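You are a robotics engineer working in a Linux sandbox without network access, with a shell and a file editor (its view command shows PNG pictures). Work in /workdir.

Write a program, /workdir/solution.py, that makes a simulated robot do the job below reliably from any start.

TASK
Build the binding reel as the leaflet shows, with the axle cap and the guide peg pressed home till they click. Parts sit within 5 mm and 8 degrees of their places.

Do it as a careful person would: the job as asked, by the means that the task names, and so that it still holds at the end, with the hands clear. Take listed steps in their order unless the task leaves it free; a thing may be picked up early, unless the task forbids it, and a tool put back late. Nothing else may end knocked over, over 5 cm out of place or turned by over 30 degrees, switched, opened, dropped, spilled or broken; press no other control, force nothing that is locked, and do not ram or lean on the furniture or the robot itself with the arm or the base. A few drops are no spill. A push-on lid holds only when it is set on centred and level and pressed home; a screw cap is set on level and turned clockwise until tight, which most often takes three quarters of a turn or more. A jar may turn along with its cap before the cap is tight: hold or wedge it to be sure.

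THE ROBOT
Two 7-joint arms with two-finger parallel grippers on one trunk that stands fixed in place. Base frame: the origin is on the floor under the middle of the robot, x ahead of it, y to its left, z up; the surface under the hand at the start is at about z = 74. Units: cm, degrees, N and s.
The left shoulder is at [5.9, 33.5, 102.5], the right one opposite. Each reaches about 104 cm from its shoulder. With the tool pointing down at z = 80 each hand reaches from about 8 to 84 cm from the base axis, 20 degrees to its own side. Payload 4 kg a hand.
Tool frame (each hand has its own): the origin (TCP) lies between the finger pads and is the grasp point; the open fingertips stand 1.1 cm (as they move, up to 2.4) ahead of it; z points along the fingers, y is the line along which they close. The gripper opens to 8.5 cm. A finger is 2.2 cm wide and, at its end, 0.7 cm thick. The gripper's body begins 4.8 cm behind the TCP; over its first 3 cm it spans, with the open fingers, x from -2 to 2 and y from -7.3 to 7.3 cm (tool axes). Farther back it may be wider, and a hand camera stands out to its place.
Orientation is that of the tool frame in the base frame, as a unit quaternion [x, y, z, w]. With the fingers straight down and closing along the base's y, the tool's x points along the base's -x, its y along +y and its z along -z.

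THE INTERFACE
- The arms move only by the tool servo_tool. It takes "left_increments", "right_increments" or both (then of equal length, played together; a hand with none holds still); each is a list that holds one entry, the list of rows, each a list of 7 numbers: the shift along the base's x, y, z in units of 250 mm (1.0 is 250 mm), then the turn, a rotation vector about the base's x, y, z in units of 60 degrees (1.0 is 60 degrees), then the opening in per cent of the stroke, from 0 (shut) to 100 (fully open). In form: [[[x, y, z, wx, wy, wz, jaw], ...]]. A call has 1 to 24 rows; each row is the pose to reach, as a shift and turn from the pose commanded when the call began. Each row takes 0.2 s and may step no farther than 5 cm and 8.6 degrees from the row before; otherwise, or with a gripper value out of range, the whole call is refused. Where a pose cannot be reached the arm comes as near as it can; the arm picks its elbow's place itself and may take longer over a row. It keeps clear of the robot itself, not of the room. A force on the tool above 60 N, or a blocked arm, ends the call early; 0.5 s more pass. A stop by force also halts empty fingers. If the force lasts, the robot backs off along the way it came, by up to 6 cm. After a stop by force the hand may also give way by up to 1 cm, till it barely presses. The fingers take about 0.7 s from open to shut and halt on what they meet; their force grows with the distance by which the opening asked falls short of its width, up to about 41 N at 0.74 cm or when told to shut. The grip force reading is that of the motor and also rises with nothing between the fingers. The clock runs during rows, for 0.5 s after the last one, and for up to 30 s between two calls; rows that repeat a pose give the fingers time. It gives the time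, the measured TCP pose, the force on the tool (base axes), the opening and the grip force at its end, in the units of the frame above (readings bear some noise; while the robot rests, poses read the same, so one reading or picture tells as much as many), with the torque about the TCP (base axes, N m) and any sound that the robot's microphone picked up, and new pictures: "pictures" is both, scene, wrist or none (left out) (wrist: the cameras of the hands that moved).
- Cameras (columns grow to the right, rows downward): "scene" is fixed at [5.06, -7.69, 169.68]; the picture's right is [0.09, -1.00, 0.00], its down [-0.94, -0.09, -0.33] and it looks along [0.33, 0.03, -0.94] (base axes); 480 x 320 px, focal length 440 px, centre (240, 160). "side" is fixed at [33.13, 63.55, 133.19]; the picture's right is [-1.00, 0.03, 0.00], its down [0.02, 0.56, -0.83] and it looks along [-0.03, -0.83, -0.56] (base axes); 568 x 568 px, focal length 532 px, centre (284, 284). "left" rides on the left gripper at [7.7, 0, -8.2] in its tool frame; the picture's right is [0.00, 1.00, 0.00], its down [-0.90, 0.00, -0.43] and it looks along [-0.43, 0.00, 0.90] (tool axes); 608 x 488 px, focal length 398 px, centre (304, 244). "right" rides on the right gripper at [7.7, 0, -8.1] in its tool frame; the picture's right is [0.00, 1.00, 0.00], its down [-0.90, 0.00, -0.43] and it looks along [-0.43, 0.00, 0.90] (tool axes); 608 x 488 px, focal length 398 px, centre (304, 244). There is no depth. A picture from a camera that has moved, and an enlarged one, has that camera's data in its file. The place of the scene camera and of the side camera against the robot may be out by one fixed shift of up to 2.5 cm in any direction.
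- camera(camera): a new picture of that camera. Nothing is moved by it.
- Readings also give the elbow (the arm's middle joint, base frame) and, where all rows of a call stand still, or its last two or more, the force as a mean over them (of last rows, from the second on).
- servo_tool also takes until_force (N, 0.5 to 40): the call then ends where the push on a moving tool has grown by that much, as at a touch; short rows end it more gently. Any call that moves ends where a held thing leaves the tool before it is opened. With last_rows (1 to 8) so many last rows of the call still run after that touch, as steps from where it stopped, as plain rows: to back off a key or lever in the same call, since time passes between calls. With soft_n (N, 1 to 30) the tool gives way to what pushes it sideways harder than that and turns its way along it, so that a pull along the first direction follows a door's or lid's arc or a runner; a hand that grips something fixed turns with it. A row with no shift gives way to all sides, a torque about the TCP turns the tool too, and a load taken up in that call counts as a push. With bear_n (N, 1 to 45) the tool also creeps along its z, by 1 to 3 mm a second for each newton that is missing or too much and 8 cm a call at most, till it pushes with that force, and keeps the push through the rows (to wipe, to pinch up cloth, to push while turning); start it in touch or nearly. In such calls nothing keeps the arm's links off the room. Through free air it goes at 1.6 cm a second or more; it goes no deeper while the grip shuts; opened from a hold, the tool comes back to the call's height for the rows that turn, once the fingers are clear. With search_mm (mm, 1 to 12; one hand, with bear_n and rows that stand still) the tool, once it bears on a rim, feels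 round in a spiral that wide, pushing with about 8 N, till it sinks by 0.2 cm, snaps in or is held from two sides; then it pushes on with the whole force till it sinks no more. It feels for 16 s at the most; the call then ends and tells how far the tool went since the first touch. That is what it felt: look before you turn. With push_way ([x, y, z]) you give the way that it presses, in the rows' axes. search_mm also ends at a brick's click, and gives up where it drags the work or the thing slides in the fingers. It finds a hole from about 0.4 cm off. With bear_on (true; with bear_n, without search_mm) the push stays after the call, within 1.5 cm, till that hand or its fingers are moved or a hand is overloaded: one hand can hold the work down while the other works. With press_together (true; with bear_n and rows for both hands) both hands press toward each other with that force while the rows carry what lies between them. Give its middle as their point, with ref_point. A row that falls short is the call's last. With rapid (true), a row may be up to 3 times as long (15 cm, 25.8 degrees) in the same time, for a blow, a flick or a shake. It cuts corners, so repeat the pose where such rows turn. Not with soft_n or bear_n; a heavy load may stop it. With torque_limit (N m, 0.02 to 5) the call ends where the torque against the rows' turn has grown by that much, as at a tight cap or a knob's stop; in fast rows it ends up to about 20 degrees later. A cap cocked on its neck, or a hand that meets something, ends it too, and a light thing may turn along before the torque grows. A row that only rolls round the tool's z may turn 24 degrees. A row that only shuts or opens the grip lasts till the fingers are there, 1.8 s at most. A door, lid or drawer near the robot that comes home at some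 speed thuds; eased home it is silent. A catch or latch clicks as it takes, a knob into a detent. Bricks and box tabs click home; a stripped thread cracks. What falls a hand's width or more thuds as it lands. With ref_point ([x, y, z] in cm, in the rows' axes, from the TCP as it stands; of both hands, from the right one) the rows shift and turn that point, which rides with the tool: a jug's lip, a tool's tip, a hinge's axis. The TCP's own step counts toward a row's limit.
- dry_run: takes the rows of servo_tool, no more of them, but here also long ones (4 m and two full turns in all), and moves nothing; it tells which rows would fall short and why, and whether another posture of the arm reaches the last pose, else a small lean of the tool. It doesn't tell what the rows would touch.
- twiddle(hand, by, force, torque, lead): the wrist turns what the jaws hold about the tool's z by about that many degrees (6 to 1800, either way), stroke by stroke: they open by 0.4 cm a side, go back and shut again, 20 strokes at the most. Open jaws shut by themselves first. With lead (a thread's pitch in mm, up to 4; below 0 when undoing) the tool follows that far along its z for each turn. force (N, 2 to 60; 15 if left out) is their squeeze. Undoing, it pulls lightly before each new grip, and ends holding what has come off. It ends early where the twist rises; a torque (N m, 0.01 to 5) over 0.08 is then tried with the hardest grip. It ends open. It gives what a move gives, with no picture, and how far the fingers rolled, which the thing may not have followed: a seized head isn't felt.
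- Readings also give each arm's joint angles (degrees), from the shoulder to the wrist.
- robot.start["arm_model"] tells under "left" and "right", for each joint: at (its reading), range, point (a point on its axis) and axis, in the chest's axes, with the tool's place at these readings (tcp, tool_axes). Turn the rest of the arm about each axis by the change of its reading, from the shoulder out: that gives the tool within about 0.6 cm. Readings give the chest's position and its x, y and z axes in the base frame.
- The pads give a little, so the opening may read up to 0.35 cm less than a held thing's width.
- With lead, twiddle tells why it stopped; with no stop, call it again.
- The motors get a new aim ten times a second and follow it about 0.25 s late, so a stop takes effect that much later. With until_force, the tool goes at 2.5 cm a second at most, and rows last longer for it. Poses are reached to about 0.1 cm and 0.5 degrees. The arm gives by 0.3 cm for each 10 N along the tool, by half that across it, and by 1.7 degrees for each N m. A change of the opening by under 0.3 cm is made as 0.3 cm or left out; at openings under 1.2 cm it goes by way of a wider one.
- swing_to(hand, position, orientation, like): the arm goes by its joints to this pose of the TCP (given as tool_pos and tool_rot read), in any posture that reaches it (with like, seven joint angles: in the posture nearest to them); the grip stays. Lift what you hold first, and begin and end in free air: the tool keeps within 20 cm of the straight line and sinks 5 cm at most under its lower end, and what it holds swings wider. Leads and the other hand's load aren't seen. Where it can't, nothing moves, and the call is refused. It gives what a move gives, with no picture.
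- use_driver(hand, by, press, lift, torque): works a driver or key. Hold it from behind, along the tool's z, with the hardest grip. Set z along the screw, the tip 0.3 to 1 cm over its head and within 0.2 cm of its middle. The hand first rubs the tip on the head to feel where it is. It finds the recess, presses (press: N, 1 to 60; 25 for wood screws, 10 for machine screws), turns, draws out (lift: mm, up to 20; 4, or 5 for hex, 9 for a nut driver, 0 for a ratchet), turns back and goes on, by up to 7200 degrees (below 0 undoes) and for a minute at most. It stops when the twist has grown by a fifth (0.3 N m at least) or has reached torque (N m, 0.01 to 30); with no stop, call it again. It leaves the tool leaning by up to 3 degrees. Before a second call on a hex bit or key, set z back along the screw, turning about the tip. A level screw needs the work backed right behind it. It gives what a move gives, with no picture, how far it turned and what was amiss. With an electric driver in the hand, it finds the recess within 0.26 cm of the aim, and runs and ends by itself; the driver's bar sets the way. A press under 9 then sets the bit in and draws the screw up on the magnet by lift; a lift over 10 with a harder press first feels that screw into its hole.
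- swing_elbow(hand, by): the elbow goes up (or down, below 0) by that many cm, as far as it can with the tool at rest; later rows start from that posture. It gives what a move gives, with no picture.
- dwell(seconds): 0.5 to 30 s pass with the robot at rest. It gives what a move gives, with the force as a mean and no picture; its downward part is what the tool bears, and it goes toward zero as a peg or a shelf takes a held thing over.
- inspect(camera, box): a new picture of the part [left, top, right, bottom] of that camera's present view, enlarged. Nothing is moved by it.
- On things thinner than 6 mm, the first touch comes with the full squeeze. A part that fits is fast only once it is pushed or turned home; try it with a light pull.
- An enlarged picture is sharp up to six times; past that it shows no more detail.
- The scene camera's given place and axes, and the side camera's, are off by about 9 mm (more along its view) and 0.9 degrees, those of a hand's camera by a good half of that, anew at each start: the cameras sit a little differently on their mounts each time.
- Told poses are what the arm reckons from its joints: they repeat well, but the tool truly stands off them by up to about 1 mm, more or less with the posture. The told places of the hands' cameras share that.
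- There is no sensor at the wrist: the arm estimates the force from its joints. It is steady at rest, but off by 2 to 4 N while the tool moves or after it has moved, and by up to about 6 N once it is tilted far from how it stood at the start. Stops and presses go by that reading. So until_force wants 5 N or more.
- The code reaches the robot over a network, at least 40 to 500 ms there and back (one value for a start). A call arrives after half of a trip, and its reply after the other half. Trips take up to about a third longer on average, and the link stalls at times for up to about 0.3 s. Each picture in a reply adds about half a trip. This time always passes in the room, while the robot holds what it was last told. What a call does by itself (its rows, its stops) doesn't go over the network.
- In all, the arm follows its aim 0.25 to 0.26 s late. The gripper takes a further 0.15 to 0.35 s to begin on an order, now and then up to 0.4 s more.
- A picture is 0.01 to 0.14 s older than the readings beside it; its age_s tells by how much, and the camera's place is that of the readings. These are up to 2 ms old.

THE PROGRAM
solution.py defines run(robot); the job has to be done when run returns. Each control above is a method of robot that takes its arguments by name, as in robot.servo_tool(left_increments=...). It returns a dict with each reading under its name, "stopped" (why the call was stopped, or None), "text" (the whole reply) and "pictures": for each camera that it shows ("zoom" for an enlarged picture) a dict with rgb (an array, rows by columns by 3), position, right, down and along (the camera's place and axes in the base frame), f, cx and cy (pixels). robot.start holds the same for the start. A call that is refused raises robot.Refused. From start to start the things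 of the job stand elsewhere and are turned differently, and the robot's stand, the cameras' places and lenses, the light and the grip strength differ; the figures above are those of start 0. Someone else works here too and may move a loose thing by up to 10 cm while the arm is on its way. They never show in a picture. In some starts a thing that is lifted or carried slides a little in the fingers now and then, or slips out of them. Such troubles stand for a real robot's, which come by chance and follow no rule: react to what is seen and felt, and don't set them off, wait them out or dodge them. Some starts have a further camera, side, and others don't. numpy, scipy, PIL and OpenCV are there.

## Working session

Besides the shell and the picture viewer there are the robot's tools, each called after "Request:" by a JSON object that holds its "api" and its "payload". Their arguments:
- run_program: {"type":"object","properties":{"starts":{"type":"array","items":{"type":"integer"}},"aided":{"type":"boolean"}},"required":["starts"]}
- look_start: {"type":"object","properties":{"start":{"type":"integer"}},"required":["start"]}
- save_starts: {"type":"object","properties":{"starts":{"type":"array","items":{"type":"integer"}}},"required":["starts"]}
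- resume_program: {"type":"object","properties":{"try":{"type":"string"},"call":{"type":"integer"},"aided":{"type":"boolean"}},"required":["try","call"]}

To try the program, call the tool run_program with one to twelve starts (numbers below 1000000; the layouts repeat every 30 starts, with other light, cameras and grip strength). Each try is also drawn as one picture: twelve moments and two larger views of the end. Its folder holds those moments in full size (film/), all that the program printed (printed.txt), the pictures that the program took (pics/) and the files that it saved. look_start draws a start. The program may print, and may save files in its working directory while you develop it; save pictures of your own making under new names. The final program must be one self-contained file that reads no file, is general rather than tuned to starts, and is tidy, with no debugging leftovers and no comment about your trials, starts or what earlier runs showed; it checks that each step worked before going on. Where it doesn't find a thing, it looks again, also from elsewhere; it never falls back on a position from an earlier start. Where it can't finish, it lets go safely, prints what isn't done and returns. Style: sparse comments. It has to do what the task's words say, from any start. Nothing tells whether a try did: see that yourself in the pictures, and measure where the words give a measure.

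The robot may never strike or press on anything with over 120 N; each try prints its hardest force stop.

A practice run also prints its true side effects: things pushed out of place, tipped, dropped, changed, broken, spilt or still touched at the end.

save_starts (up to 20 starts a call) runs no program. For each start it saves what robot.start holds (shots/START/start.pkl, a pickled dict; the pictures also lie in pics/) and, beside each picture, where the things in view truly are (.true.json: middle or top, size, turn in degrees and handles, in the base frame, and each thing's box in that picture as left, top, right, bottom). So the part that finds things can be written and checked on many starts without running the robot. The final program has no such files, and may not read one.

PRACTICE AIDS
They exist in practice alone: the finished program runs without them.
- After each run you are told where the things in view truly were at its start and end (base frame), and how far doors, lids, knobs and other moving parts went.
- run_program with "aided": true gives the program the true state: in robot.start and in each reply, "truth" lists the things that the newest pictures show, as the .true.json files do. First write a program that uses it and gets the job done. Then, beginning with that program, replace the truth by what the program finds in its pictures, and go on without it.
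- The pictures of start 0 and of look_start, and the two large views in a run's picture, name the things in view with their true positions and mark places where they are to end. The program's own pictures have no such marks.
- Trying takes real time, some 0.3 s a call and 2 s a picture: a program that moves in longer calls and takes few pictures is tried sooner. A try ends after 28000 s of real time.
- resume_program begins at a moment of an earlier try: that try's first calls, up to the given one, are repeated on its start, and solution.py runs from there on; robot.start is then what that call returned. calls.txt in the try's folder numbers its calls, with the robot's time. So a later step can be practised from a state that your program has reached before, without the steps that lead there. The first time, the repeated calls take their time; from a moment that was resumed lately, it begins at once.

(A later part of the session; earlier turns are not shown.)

Request:
{"api": "run_program", "payload": {"starts": [120,121,122,123,124,125,126,127,128,129]}}

```text
start 120: the program ran to its end; ended at 554 s after 437 calls; force stops 0; side effects: none; picture: runs/044_start120/film.png
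truly, at the start (base frame, cm): reel base middle [41.6, -2.7, 76.1], turned -179.0 degrees; reel upright middle [44.8, -25.1, 80.8], turned -93.0 degrees; reel upright middle [44.6, -30.7, 80.8], turned -93.0 degrees; crank axle middle [28.8, -25.7, 79.0], turned -90.0 degrees; reel disc middle [46.7, 17.1, 79.6], turned 7.0 degrees; reel disc middle [46.5, 13.1, 79.6], turned 7.0 degrees; coral binding roll middle [30.7, 18.8, 78.3], turned 65.0 degrees; axle cap middle [30.4, 10.8, 76.8], turned 166.0 degrees; guide peg middle [27.9, -1.1, 79.0], turned -93.0 degrees; upright holder middle [44.7, -27.9, 75.6], turned -93.0 degrees; disc holder middle [46.6, 15.1, 76.1], turned -93.0 degrees; blue project board middle [37.2, -5.5, 74.4], turned -93.0 degrees; axle rest middle [28.8, -24.2, 78.0], turned -93.0 degrees; binding reel leaflet middle [68.1, 4.9, 87.3], turned -87.0 degrees; roll rest middle [30.6, 14.8, 75.3], turned -93.0 degrees; peg holder middle [27.9, -1.1, 75.8], turned -93.0 degrees
truly, at the end (base frame, cm): reel base middle [42.1, -6.8, 76.1], turned -93.0 degrees; reel upright middle [42.1, -8.8, 81.0], turned -93.0 degrees; reel upright middle [41.8, -14.3, 81.0], turned -93.0 degrees; crank axle middle [42.0, -10.6, 82.7], turned 89.0 degrees; reel disc middle [42.3, -4.0, 84.5], turned -1.0 degrees; reel disc middle [42.1, -7.8, 84.5], turned 177.0 degrees; coral binding roll middle [42.2, -5.9, 84.5], turned 177.0 degrees; axle cap middle [42.3, -2.7, 84.5], turned 167.0 degrees; guide peg middle [36.5, -2.0, 79.6], turned -93.0 degrees; disc holder middle [46.6, 15.1, 76.1], turned -92.0 degrees; upright holder middle [44.7, -27.9, 75.6], turned -93.0 degrees; binding reel leaflet middle [68.1, 4.9, 87.3], turned -87.0 degrees;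 roll rest middle [30.6, 14.8, 75.3], turned -93.0 degrees; axle rest middle [28.7, -24.2, 78.0], turned -93.0 degrees; blue project board middle [37.2, -5.5, 74.4], turned -93.0 degrees; peg holder middle [27.9, -1.1, 75.8], turned -93.0 degrees
The reel is built.

start 121: the program ran to its end; ended at 672 s after 484 calls; force stops 0; side effects: none; picture: runs/044_start121/film.png
truly, at the start (base frame, cm): reel base middle [50.4, 9.6, 76.1], turned -91.0 degrees; reel upright middle [53.7, -8.6, 80.8], turned -91.0 degrees; reel upright middle [53.6, -14.2, 80.8], turned -91.0 degrees; crank axle middle [37.6, -9.8, 79.0], turned -89.0 degrees; reel disc middle [54.1, 33.6, 79.6], turned 2.0 degrees; reel disc middle [54.1, 29.6, 79.6], turned 2.0 degrees; coral binding roll middle [38.2, 34.7, 78.3], turned 63.0 degrees; axle cap middle [38.1, 26.7, 76.8], turned 168.0 degrees; guide peg middle [35.9, 14.8, 79.0], turned -91.0 degrees; upright holder middle [53.6, -11.4, 75.6], turned -91.0 degrees; axle rest middle [37.7, -8.3, 78.0], turned -91.0 degrees; binding reel leaflet middle [77.6, -3.0, 87.3], turned -91.0 degrees; blue project board middle [45.4, 10.7, 74.4], turned -91.0 degrees; disc holder middle [54.1, 31.6, 76.1], turned -91.0 degrees; roll rest middle [38.1, 30.7, 75.3], turned -91.0 degrees; peg holder middle [35.9, 14.8, 75.8], turned -91.0 degrees
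truly, at the end (base frame, cm): reel base middle [50.4, 9.6, 76.1], turned -91.0 degrees; reel upright middle [50.4, 7.6, 81.0], turned -91.0 degrees; reel upright middle [50.3, 2.1, 81.0], turned -91.0 degrees; crank axle middle [50.4, 5.9, 82.7], turned 175.0 degrees; reel disc middle [50.4, 12.4, 84.5], turned 0.0 degrees; reel disc middle [50.4, 8.6, 84.5], turned 12.0 degrees; coral binding roll middle [50.4, 10.5, 84.5], turned 179.0 degrees; axle cap middle [50.5, 13.8, 84.5], turned 1.0 degrees; guide peg middle [44.7, 14.1, 79.6], turned -106.0 degrees; disc holder middle [54.1, 31.6, 76.1], turned -90.0 degrees; upright holder middle [53.7, -11.4, 75.6], turned -91.0 degrees; axle rest middle [37.7, -8.3, 78.0], turned -91.0 degrees; roll rest middle [38.1, 30.7, 75.3], turned -91.0 degrees; binding reel leaflet middle [77.6, -3.0, 87.3], turned -91.0 degrees; peg holder middle [35.9, 14.8, 75.8], turned -91.0 degrees; blue project board middle [45.4, 10.6, 74.4], turned -91.0 degrees
Trying again: the upright has slid in the fingers
Trying again: the upright was not gripped
The reel is built.

start 122: the program ran to its end; ended at 577 s after 410 calls; force stops 0; side effects: none; picture: runs/044_start122/film.png
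truly, at the start (base frame, cm): reel base middle [51.1, 0.7, 76.1], turned -89.0 degrees; reel upright middle [54.9, -17.5, 80.8], turned -89.0 degrees; reel upright middle [54.9, -23.1, 80.8], turned -89.0 degrees; crank axle middle [38.9, -19.0, 79.0], turned -88.0 degrees; reel disc middle [54.3, 24.7, 79.6], turned 3.0 degrees; reel disc middle [54.3, 20.7, 79.6], turned 3.0 degrees; coral binding roll middle [38.3, 25.5, 78.3], turned 65.0 degrees; axle cap middle [38.4, 17.5, 76.8], turned 170.0 degrees; guide peg middle [36.5, 5.5, 79.0], turned -89.0 degrees; disc holder middle [54.3, 22.7, 76.1], turned -89.0 degrees; roll rest middle [38.3, 21.5, 75.3], turned -89.0 degrees; axle rest middle [38.9, -17.5, 78.0], turned -89.0 degrees; upright holder middle [54.9, -20.3, 75.6], turned -89.0 degrees; blue project board middle [46.1, 1.6, 74.4], turned -89.0 degrees; peg holder middle [36.5, 5.5, 75.8], turned -89.0 degrees
truly, at the end (base frame, cm): reel base middle [51.1, 0.7, 76.1], turned -89.0 degrees; reel upright middle [51.1, -1.3, 81.0], turned -89.0 degrees; reel upright middle [51.2, -6.8, 81.0], turned -89.0 degrees; crank axle middle [51.2, -3.0, 82.7], turned 70.0 degrees; reel disc middle [51.1, 3.4, 84.5], turned -180.0 degrees; reel disc middle [51.1, -0.4, 84.5], turned 2.0 degrees; coral binding roll middle [51.1, 1.5, 84.5], turned -179.0 degrees; axle cap middle [51.1, 4.9, 84.5], turned 8.0 degrees; guide peg middle [45.2, 5.1, 79.6], turned -89.0 degrees; disc holder middle [54.3, 22.8, 76.1], turned -89.0 degrees; upright holder middle [54.9, -20.3, 75.6], turned -89.0 degrees; axle rest middle [38.9, -17.5, 78.0], turned -89.0 degrees; roll rest middle [38.3, 21.5, 75.3], turned -89.0 degrees; peg holder middle [36.5, 5.5, 75.8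], turned -89.0 degrees; blue project board middle [46.1, 1.6, 74.4], turned -89.0 degrees
The reel is built.

start 123: the program ran to its end; ended at 581 s after 450 calls; force stops 0; side effects: none; picture: runs/044_start123/film.png
truly, at the start (base frame, cm): reel base middle [47.4, -2.8, 76.1], turned -92.0 degrees; reel upright middle [50.2, -21.2, 80.8], turned -92.0 degrees; reel upright middle [50.0, -26.8, 80.8], turned -92.0 degrees; crank axle middle [34.2, -21.9, 79.0], turned -91.0 degrees; reel disc middle [51.8, 21.0, 79.6], turned 0.0 degrees; reel disc middle [51.6, 17.0, 79.6], turned 0.0 degrees; coral binding roll middle [35.8, 22.6, 78.3], turned 62.0 degrees; axle cap middle [35.5, 14.6, 76.8], turned 167.0 degrees; guide peg middle [33.1, 2.7, 79.0], turned -92.0 degrees; disc holder middle [51.7, 19.0, 76.1], turned -92.0 degrees; axle rest middle [34.2, -20.4, 78.0], turned -92.0 degrees; roll rest middle [35.7, 18.6, 75.3], turned -92.0 degrees; upright holder middle [50.1, -24.0, 75.6], turned -92.0 degrees; binding reel leaflet middle [71.6, 10.5, 87.3], turned -90.0 degrees; blue project board middle [42.4, -1.6, 74.4], turned -92.0 degrees; peg holder middle [33.1, 2.7, 75.8], turned -92.0 degrees
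truly, at the end (base frame, cm): reel base middle [47.3, -2.9, 76.1], turned -92.0 degrees; reel upright middle [47.2, -5.0, 81.0], turned -92.0 degrees; reel upright middle [47.0, -10.5, 81.0], turned -92.0 degrees; crank axle middle [47.2, -6.7, 82.7], turned 140.0 degrees; reel disc middle [47.4, -0.1, 84.5], turned -2.0 degrees; reel disc middle [47.3, -4.0, 84.5], turned -2.0 degrees; coral binding roll middle [47.4, -2.1, 84.5], turned 177.0 degrees; axle cap middle [47.5, 1.2, 84.5], turned 175.0 degrees; guide peg middle [41.7, 1.8, 79.6], turned -92.0 degrees; disc holder middle [51.7, 19.1, 76.1], turned -92.0 degrees; upright holder middle [50.1, -24.0, 75.6], turned -92.0 degrees; roll rest middle [35.7, 18.6, 75.3], turned -92.0 degrees; axle rest middle [34.2, -20.3, 78.0], turned -92.0 degrees; binding reel leaflet middle [71.6, 10.5, 87.3], turned -90.0 degrees; peg holder middle [33.1, 2.7, 75.8], turned -92.0 degrees; blue project board middle [42.4, -1.6, 74.4], turned -92.0 degrees
The reel is built.

start 124: the program ran to its end; ended at 457 s after 400 calls; force stops 0; side effects: none; picture: runs/044_start124/film.png
truly, at the start (base frame, cm): reel base middle [52.1, -0.7, 76.1], turned -92.0 degrees; reel upright middle [55.0, -19.0, 80.8], turned -92.0 degrees; reel upright middle [54.8, -24.6, 80.8], turned -92.0 degrees; crank axle middle [39.0, -19.8, 79.0], turned -91.0 degrees; reel disc middle [56.4, 23.2, 79.6], turned 1.0 degrees; reel disc middle [56.3, 19.2, 79.6], turned 0.0 degrees; coral binding roll middle [40.4, 24.7, 78.3], turned 62.0 degrees; axle cap middle [40.2, 16.7, 76.8], turned 167.0 degrees; guide peg middle [37.8, 4.8, 79.0], turned -92.0 degrees; disc holder middle [56.3, 21.2, 76.1],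 turned -92.0 degrees; axle rest middle [39.0, -18.3, 78.0], turned -92.0 degrees; roll rest middle [40.3, 20.7, 75.3], turned -92.0 degrees; blue project board middle [47.1, 0.5, 74.4], turned -92.0 degrees; upright holder middle [54.9, -21.8, 75.6], turned -92.0 degrees; peg holder middle [37.8, 4.8, 75.8], turned -92.0 degrees; binding reel leaflet middle [77.9, 10.7, 87.3], turned -85.0 degrees
truly, at the end (base frame, cm): reel base middle [52.1, -0.7, 76.1], turned -92.0 degrees; reel upright middle [52.1, -2.7, 81.0], turned -92.0 degrees; reel upright middle [51.9, -8.2, 81.0], turned -92.0 degrees; crank axle middle [52.0, -4.5, 82.7], turned 133.0 degrees; reel disc middle [52.2, 2.0, 84.5], turned -1.0 degrees; reel disc middle [52.1, -1.8, 84.5], turned 177.0 degrees; coral binding roll middle [52.2, 0.1, 84.5], turned 178.0 degrees; axle cap middle [52.2, 3.4, 84.5], turned 41.0 degrees; guide peg middle [46.5, 4.0, 79.6], turned -92.0 degrees; upright holder middle [54.9, -21.8, 75.6], turned -92.0 degrees; disc holder middle [56.3, 21.2, 76.1], turned -92.0 degrees; axle rest middle [39.0, -18.3, 78.0], turned -92.0 degrees; roll rest middle [40.3, 20.7, 75.3], turned -92.0 degrees; binding reel leaflet middle [77.9, 10.7, 87.3], turned -85.0 degrees; peg holder middle [37.8, 4.8, 75.8], turned -92.0 degrees; blue project board middle [47.2, 0.5, 74.4], turned -92.0 degrees
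The reel is built.

start 125: the program ran to its end; ended at 505 s after 411 calls; force stops 1, the hardest at 60 N; side effects: none; picture: runs/044_start125/film.png
truly, at the start (base frame, cm): reel base middle [57.0, -2.8, 76.1], turned -92.0 degrees; reel upright middle [60.0, -21.1, 80.8], turned -92.0 degrees; reel upright middle [59.8, -26.7, 80.8], turned -92.0 degrees; crank axle middle [44.0, -22.0, 79.0], turned -90.0 degrees; reel disc middle [61.3, 21.0, 79.6], turned 1.0 degrees; reel disc middle [61.2, 17.0, 79.6], turned 1.0 degrees; coral binding roll middle [45.3, 22.5, 78.3], turned 62.0 degrees; axle cap middle [45.1, 14.5, 76.8], turned 167.0 degrees; guide peg middle [42.7, 2.6, 79.0], turned -92.0 degrees; roll rest middle [45.2, 18.5, 75.3], turned -92.0 degrees; disc holder middle [61.2, 19.0, 76.1], turned -92.0 degrees; axle rest middle [44.0, -20.5, 78.0], turned -92.0 degrees; peg holder middle [42.7, 2.6, 75.8], turned -92.0 degrees; blue project board middle [52.1, -1.7, 74.4], turned -92.0 degrees; upright holder middle [59.9, -23.9, 75.6], turned -92.0 degrees
truly, at the end (base frame, cm): reel base middle [57.1, -2.9, 76.1], turned -92.0 degrees; reel upright middle [57.0, -4.8, 81.0], turned -92.0 degrees; reel upright middle [56.8, -10.2, 81.0], turned -92.0 degrees; crank axle middle [57.1, -6.5, 82.7], turned 173.0 degrees; reel disc middle [57.2, -0.1, 84.5], turned 176.0 degrees; reel disc middle [57.1, -3.9, 84.5], turned 178.0 degrees; coral binding roll middle [57.1, -2.0, 84.5], turned 178.0 degrees; axle cap middle [57.3, 1.5, 84.5], turned 168.0 degrees; guide peg middle [51.4, 1.8, 79.6], turned -92.0 degrees; axle rest middle [44.0, -20.5, 78.0], turned -92.0 degrees; roll rest middle [45.2, 18.5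, 75.3], turned -92.0 degrees; upright holder middle [59.9, -23.9, 75.6], turned -92.0 degrees; disc holder middle [61.2, 19.1, 76.1], turned -92.0 degrees; peg holder middle [42.7, 2.6, 75.8], turned -92.0 degrees; blue project board middle [52.1, -1.7, 74.4], turned -92.0 degrees
The reel is built.

start 126: the program ran to its end; ended at 484 s after 420 calls; force stops 0; side effects: none; picture: runs/044_start126/film.png
truly, at the start (base frame, cm): reel base middle [58.1, -15.2, 76.1], turned -90.0 degrees; reel upright middle [61.7, -33.3, 80.8], turned -90.0 degrees; reel upright middle [61.7, -38.9, 80.8], turned -90.0 degrees; crank axle middle [45.7, -34.7, 79.0], turned -88.0 degrees; reel disc middle [61.5, 8.9, 79.6], turned 3.0 degrees; reel disc middle [61.5, 4.9, 79.6], turned 3.0 degrees; coral binding roll middle [45.5, 9.8, 78.3], turned 64.0 degrees; axle cap middle [45.5, 1.8, 76.8], turned 169.0 degrees; guide peg middle [43.6, -10.2, 79.0], turned -90.0 degrees; axle rest middle [45.7, -33.2, 78.0], turned -90.0 degrees; upright holder middle [61.7, -36.1, 75.6], turned -90.0 degrees; disc holder middle [61.5, 6.9, 76.1], turned -90.0 degrees; roll rest middle [45.5, 5.8, 75.3], turned -90.0 degrees; blue project board middle [53.1, -14.2, 74.4], turned -90.0 degrees; peg holder middle [43.6, -10.2, 75.8], turned -90.0 degrees; binding reel leaflet middle [82.7, -8.4, 87.3], turned -97.0 degrees
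truly, at the end (base frame, cm): reel base middle [58.1, -15.2, 76.1], turned -90.0 degrees; reel upright middle [58.1, -17.2, 81.0], turned -90.0 degrees; reel upright middle [58.1, -22.7, 81.0], turned -90.0 degrees; crank axle middle [58.1, -19.0, 82.7], turned 114.0 degrees; reel disc middle [58.1, -12.4, 84.5], turned 180.0 degrees; reel disc middle [58.1, -16.3, 84.5], turned 180.0 degrees; coral binding roll middle [58.1, -14.3, 84.5], turned 180.0 degrees; axle cap middle [58.1, -11.0, 84.5], turned 180.0 degrees; guide peg middle [52.3, -10.8, 79.6], turned -75.0 degrees; axle rest middle [45.7, -33.2, 78.0], turned -90.0 degrees; roll rest middle [45.5, 5.8, 75.3], turned -90.0 degrees; disc holder middle [61.5, 6.8, 76.1], turned -90.0 degrees; upright holder middle [61.6, -36.1, 75.6], turned -90.0 degrees; peg holder middle [43.6, -10.2, 75.8], turned -90.0 degrees; blue project board middle [53.1, -14.2, 74.4], turned -90.0 degrees
The reel is built.

start 127: the program ran to its end; ended at 561 s after 474 calls; force stops 0; side effects: none; picture: runs/044_start127/film.png
truly, at the start (base frame, cm): reel base middle [61.7, -6.3, 76.1], turned -87.0 degrees; reel upright middle [66.1, -24.3, 80.8], turned -87.0 degrees; reel upright middle [66.4, -29.8, 80.8], turned -87.0 degrees; crank axle middle [50.2, -26.4, 79.0], turned -86.0 degrees; reel disc middle [63.9, 17.9, 79.6], turned 6.0 degrees; reel disc middle [64.1, 13.9, 79.6], turned 5.0 degrees; coral binding roll middle [47.9, 18.1, 78.3], turned 67.0 degrees; axle cap middle [48.3, 10.1, 76.8], turned 172.0 degrees; guide peg middle [46.9, -2.0, 79.0], turned -87.0 degrees; roll rest middle [48.1, 14.1, 75.3], turned -87.0 degrees; axle rest middle [50.1, -24.9, 78.0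], turned -87.0 degrees; peg holder middle [46.9, -2.0, 75.8], turned -87.0 degrees; blue project board middle [56.6, -5.5, 74.4], turned -87.0 degrees; disc holder middle [64.0, 15.9, 76.1], turned -87.0 degrees; upright holder middle [66.3, -27.1, 75.6], turned -87.0 degrees
truly, at the end (base frame, cm): reel base middle [61.7, -6.3, 76.1], turned -87.0 degrees; reel upright middle [61.8, -8.3, 81.0], turned -87.0 degrees; reel upright middle [62.1, -13.7, 81.0], turned -87.0 degrees; crank axle middle [61.9, -10.1, 82.7], turned 130.0 degrees; reel disc middle [61.5, -3.6, 84.5], turned -179.0 degrees; reel disc middle [61.7, -7.4, 84.5], turned -177.0 degrees; coral binding roll middle [61.6, -5.5, 84.5], turned -177.0 degrees; axle cap middle [61.5, -2.1, 84.5], turned -177.0 degrees; guide peg middle [55.7, -2.1, 79.6], turned -88.0 degrees; axle rest middle [50.1, -24.9, 78.0], turned -87.0 degrees; roll rest middle [48.1, 14.0, 75.3], turned -87.0 degrees; disc holder middle [64.0, 15.9, 76.1], turned -87.0 degrees; upright holder middle [66.3, -27.0, 75.6], turned -87.0 degrees; peg holder middle [46.9, -2.0, 75.8], turned -87.0 degrees; blue project board middle [56.6, -5.5, 74.4], turned -87.0 degrees
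The reel is built.

start 128: the program ran to its end; ended at 477 s after 404 calls; force stops 0; side effects: none; picture: runs/044_start128/film.png
truly, at the start (base frame, cm): reel base middle [46.8, -3.2, 76.1], turned -93.0 degrees; reel upright middle [49.3, -21.5, 80.8], turned -93.0 degrees; reel upright middle [48.9, -27.1, 80.8], turned -93.0 degrees; crank axle middle [33.2, -21.9, 79.0], turned -92.0 degrees; reel disc middle [51.7, 20.6, 79.6], turned -1.0 degrees; reel disc middle [51.5, 16.6, 79.6], turned -1.0 degrees; coral binding roll middle [35.8, 22.5, 78.3], turned 60.0 degrees; axle cap middle [35.3, 14.5, 76.8], turned 165.0 degrees; guide peg middle [32.6, 2.7, 79.0], turned -93.0 degrees; disc holder middle [51.6, 18.6, 76.1], turned -93.0 degrees; upright holder middle [49.1, -24.3, 75.6], turned -93.0 degrees; roll rest middle [35.5, 18.5, 75.3], turned -93.0 degrees; axle rest middle [33.3, -20.4, 78.0], turned -93.0 degrees; binding reel leaflet middle [72.7, -10.3, 87.3], turned -92.0 degrees; blue project board middle [41.9, -1.9, 74.4], turned -93.0 degrees; peg holder middle [32.6, 2.7, 75.8], turned -93.0 degrees
truly, at the end (base frame, cm): reel base middle [46.8, -3.2, 76.1], turned -93.0 degrees; reel upright middle [46.7, -5.2, 81.0], turned -93.0 degrees; reel upright middle [46.4, -10.7, 81.0], turned -93.0 degrees; crank axle middle [46.6, -7.0, 82.7], turned 110.0 degrees; reel disc middle [46.9, -0.4, 84.5], turned 176.0 degrees; reel disc middle [46.7, -4.2, 84.5], turned 0.0 degrees; coral binding roll middle [46.8, -2.3, 84.5], turned 177.0 degrees; axle cap middle [47.0, 0.9, 84.5], turned 176.0 degrees; guide peg middle [41.3, 1.6, 79.6], turned -93.0 degrees; upright holder middle [49.1, -24.3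, 75.6], turned -93.0 degrees; disc holder middle [51.6, 18.6, 76.1], turned -93.0 degrees; roll rest middle [35.5, 18.5, 75.3], turned -93.0 degrees; axle rest middle [33.2, -20.4, 78.0], turned -93.0 degrees; binding reel leaflet middle [72.7, -10.3, 87.3], turned -92.0 degrees; peg holder middle [32.6, 2.7, 75.8], turned -93.0 degrees; blue project board middle [41.9, -1.9, 74.4], turned -93.0 degrees
The reel is built.

start 129: the program ran to its end; ended at 461 s after 399 calls; force stops 0; side effects: none; picture: runs/044_start129/film.png
truly, at the start (base frame, cm): reel base middle [58.1, 7.4, 76.1], turned -89.0 degrees; reel upright middle [61.9, -10.7, 80.8], turned -89.0 degrees; reel upright middle [62.0, -16.3, 80.8], turned -89.0 degrees; crank axle middle [45.9, -12.3, 79.0], turned -88.0 degrees; reel disc middle [61.2, 31.5, 79.6], turned 4.0 degrees; reel disc middle [61.2, 27.5, 79.6], turned 3.0 degrees; coral binding roll middle [45.2, 32.2, 78.3], turned 65.0 degrees; axle cap middle [45.3, 24.2, 76.8], turned 170.0 degrees; guide peg middle [43.5, 12.2, 79.0], turned -89.0 degrees; axle rest middle [45.9, -10.8, 78.0], turned -89.0 degrees; upright holder middle [61.9, -13.5, 75.6], turned -89.0 degrees; blue project board middle [53.1, 8.4, 74.4], turned -89.0 degrees; roll rest middle [45.2, 28.2, 75.3], turned -89.0 degrees; peg holder middle [43.5, 12.2, 75.8], turned -89.0 degrees; disc holder middle [61.2, 29.5, 76.1], turned -89.0 degrees; binding reel leaflet middle [85.2, -0.7, 87.3], turned -97.0 degrees
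truly, at the end (base frame, cm): reel base middle [58.1, 7.3, 76.1], turned -89.0 degrees; reel upright middle [58.1, 5.4, 81.0], turned -89.0 degrees; reel upright middle [58.2, -0.1, 81.0], turned -89.0 degrees; crank axle middle [58.1, 3.6, 82.7], turned 21.0 degrees; reel disc middle [57.9, 10.1, 84.5], turned -179.0 degrees; reel disc middle [58.0, 6.3, 84.5], turned -179.0 degrees; coral binding roll middle [58.0, 8.2, 84.5], turned -179.0 degrees; axle cap middle [57.9, 11.5, 84.5], turned 7.0 degrees; guide peg middle [52.2, 11.7, 79.6], turned -89.0 degrees; axle rest middle [45.9, -10.8, 78.0], turned -89.0 degrees; roll rest middle [45.2, 28.2, 75.3], turned -89.0 degrees; disc holder middle [61.2, 29.5, 76.1], turned -89.0 degrees; upright holder middle [61.9, -13.5, 75.6], turned -89.0 degrees; peg holder middle [43.5, 12.2, 75.8], turned -89.0 degrees; blue project board middle [53.1, 8.3, 74.4], turned -89.0 degrees
The reel is built.
```

```bash
cd /workdir && cmp solution.py dev/final_v1.py && echo same; grep -v -E "^[0-9]+ [0-9.]+ s \w+$" runs/044_start125/calls.txt | cut -c1-160 | tail -12; wc -l runs/044_start125/calls.txt; ls runs/044_start125/film
```

```text
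same
411 runs/044_start125/calls.txt
00_0s.png
01_34s.png
02_59s.png
03_85s.png
04_109s.png
05_136s.png
06_173s.png
07_220s.png
08_277s.png
09_343s.png
10_423s.png
11_505s.png
```

View /workdir/runs/044_start125/film.png

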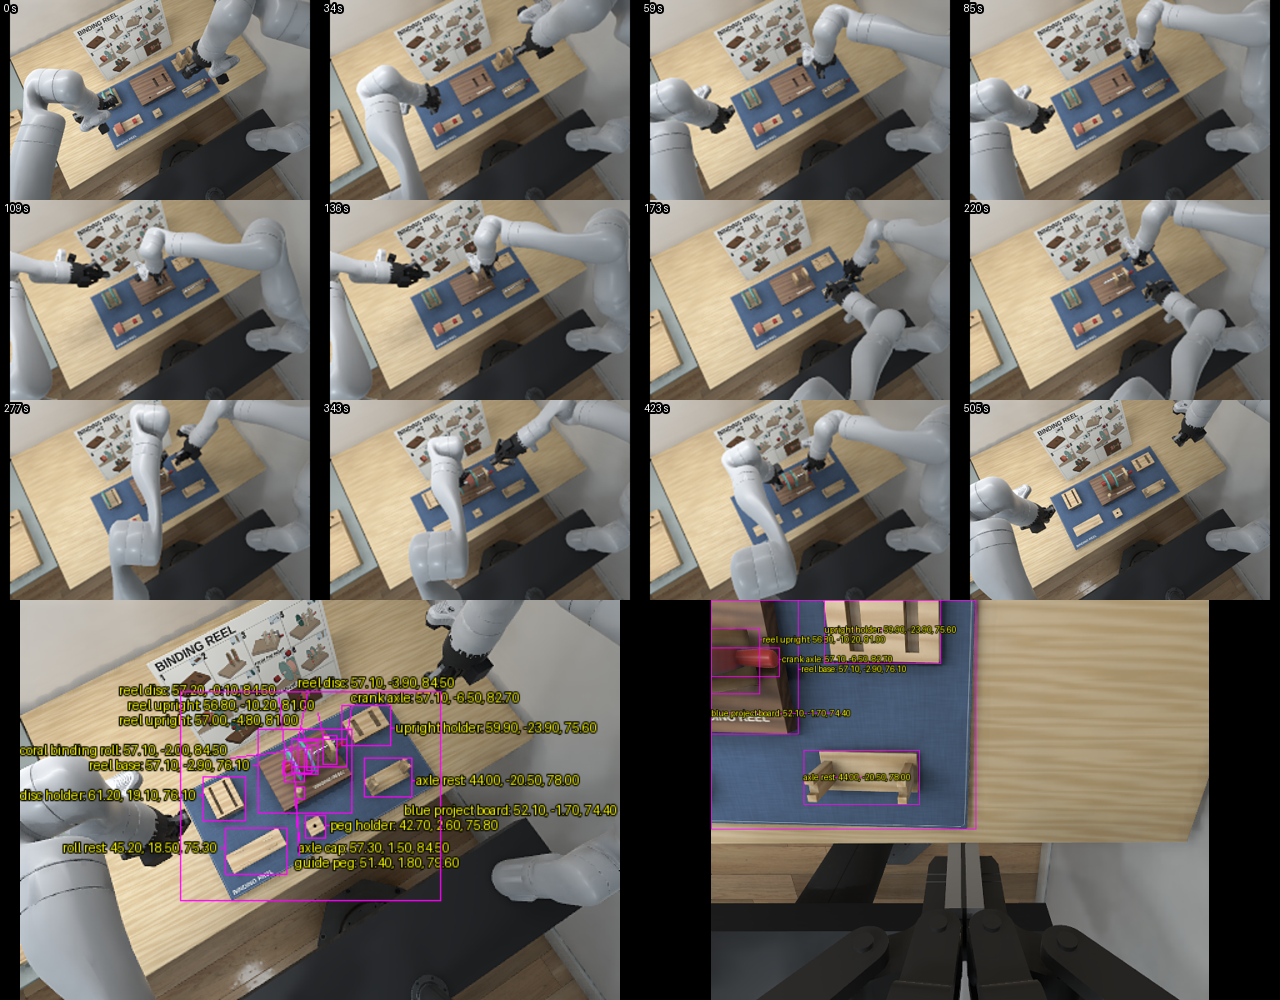

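```bash
cd /workdir; cmp solution.py dev/final_v1.py && echo same; wc -l solution.py; grep -n "open(\|pickle\|truth\|\.save\|imwrite" solution.py | head; ls runs | tail -15
```

```text
same
1856 solution.py
042_start18
042_start19
042_start20
042_start21
043_start11
044_start120
044_start121
044_start122
044_start123
044_start124
044_start125
044_start126
044_start127
044_start128
044_start129
```

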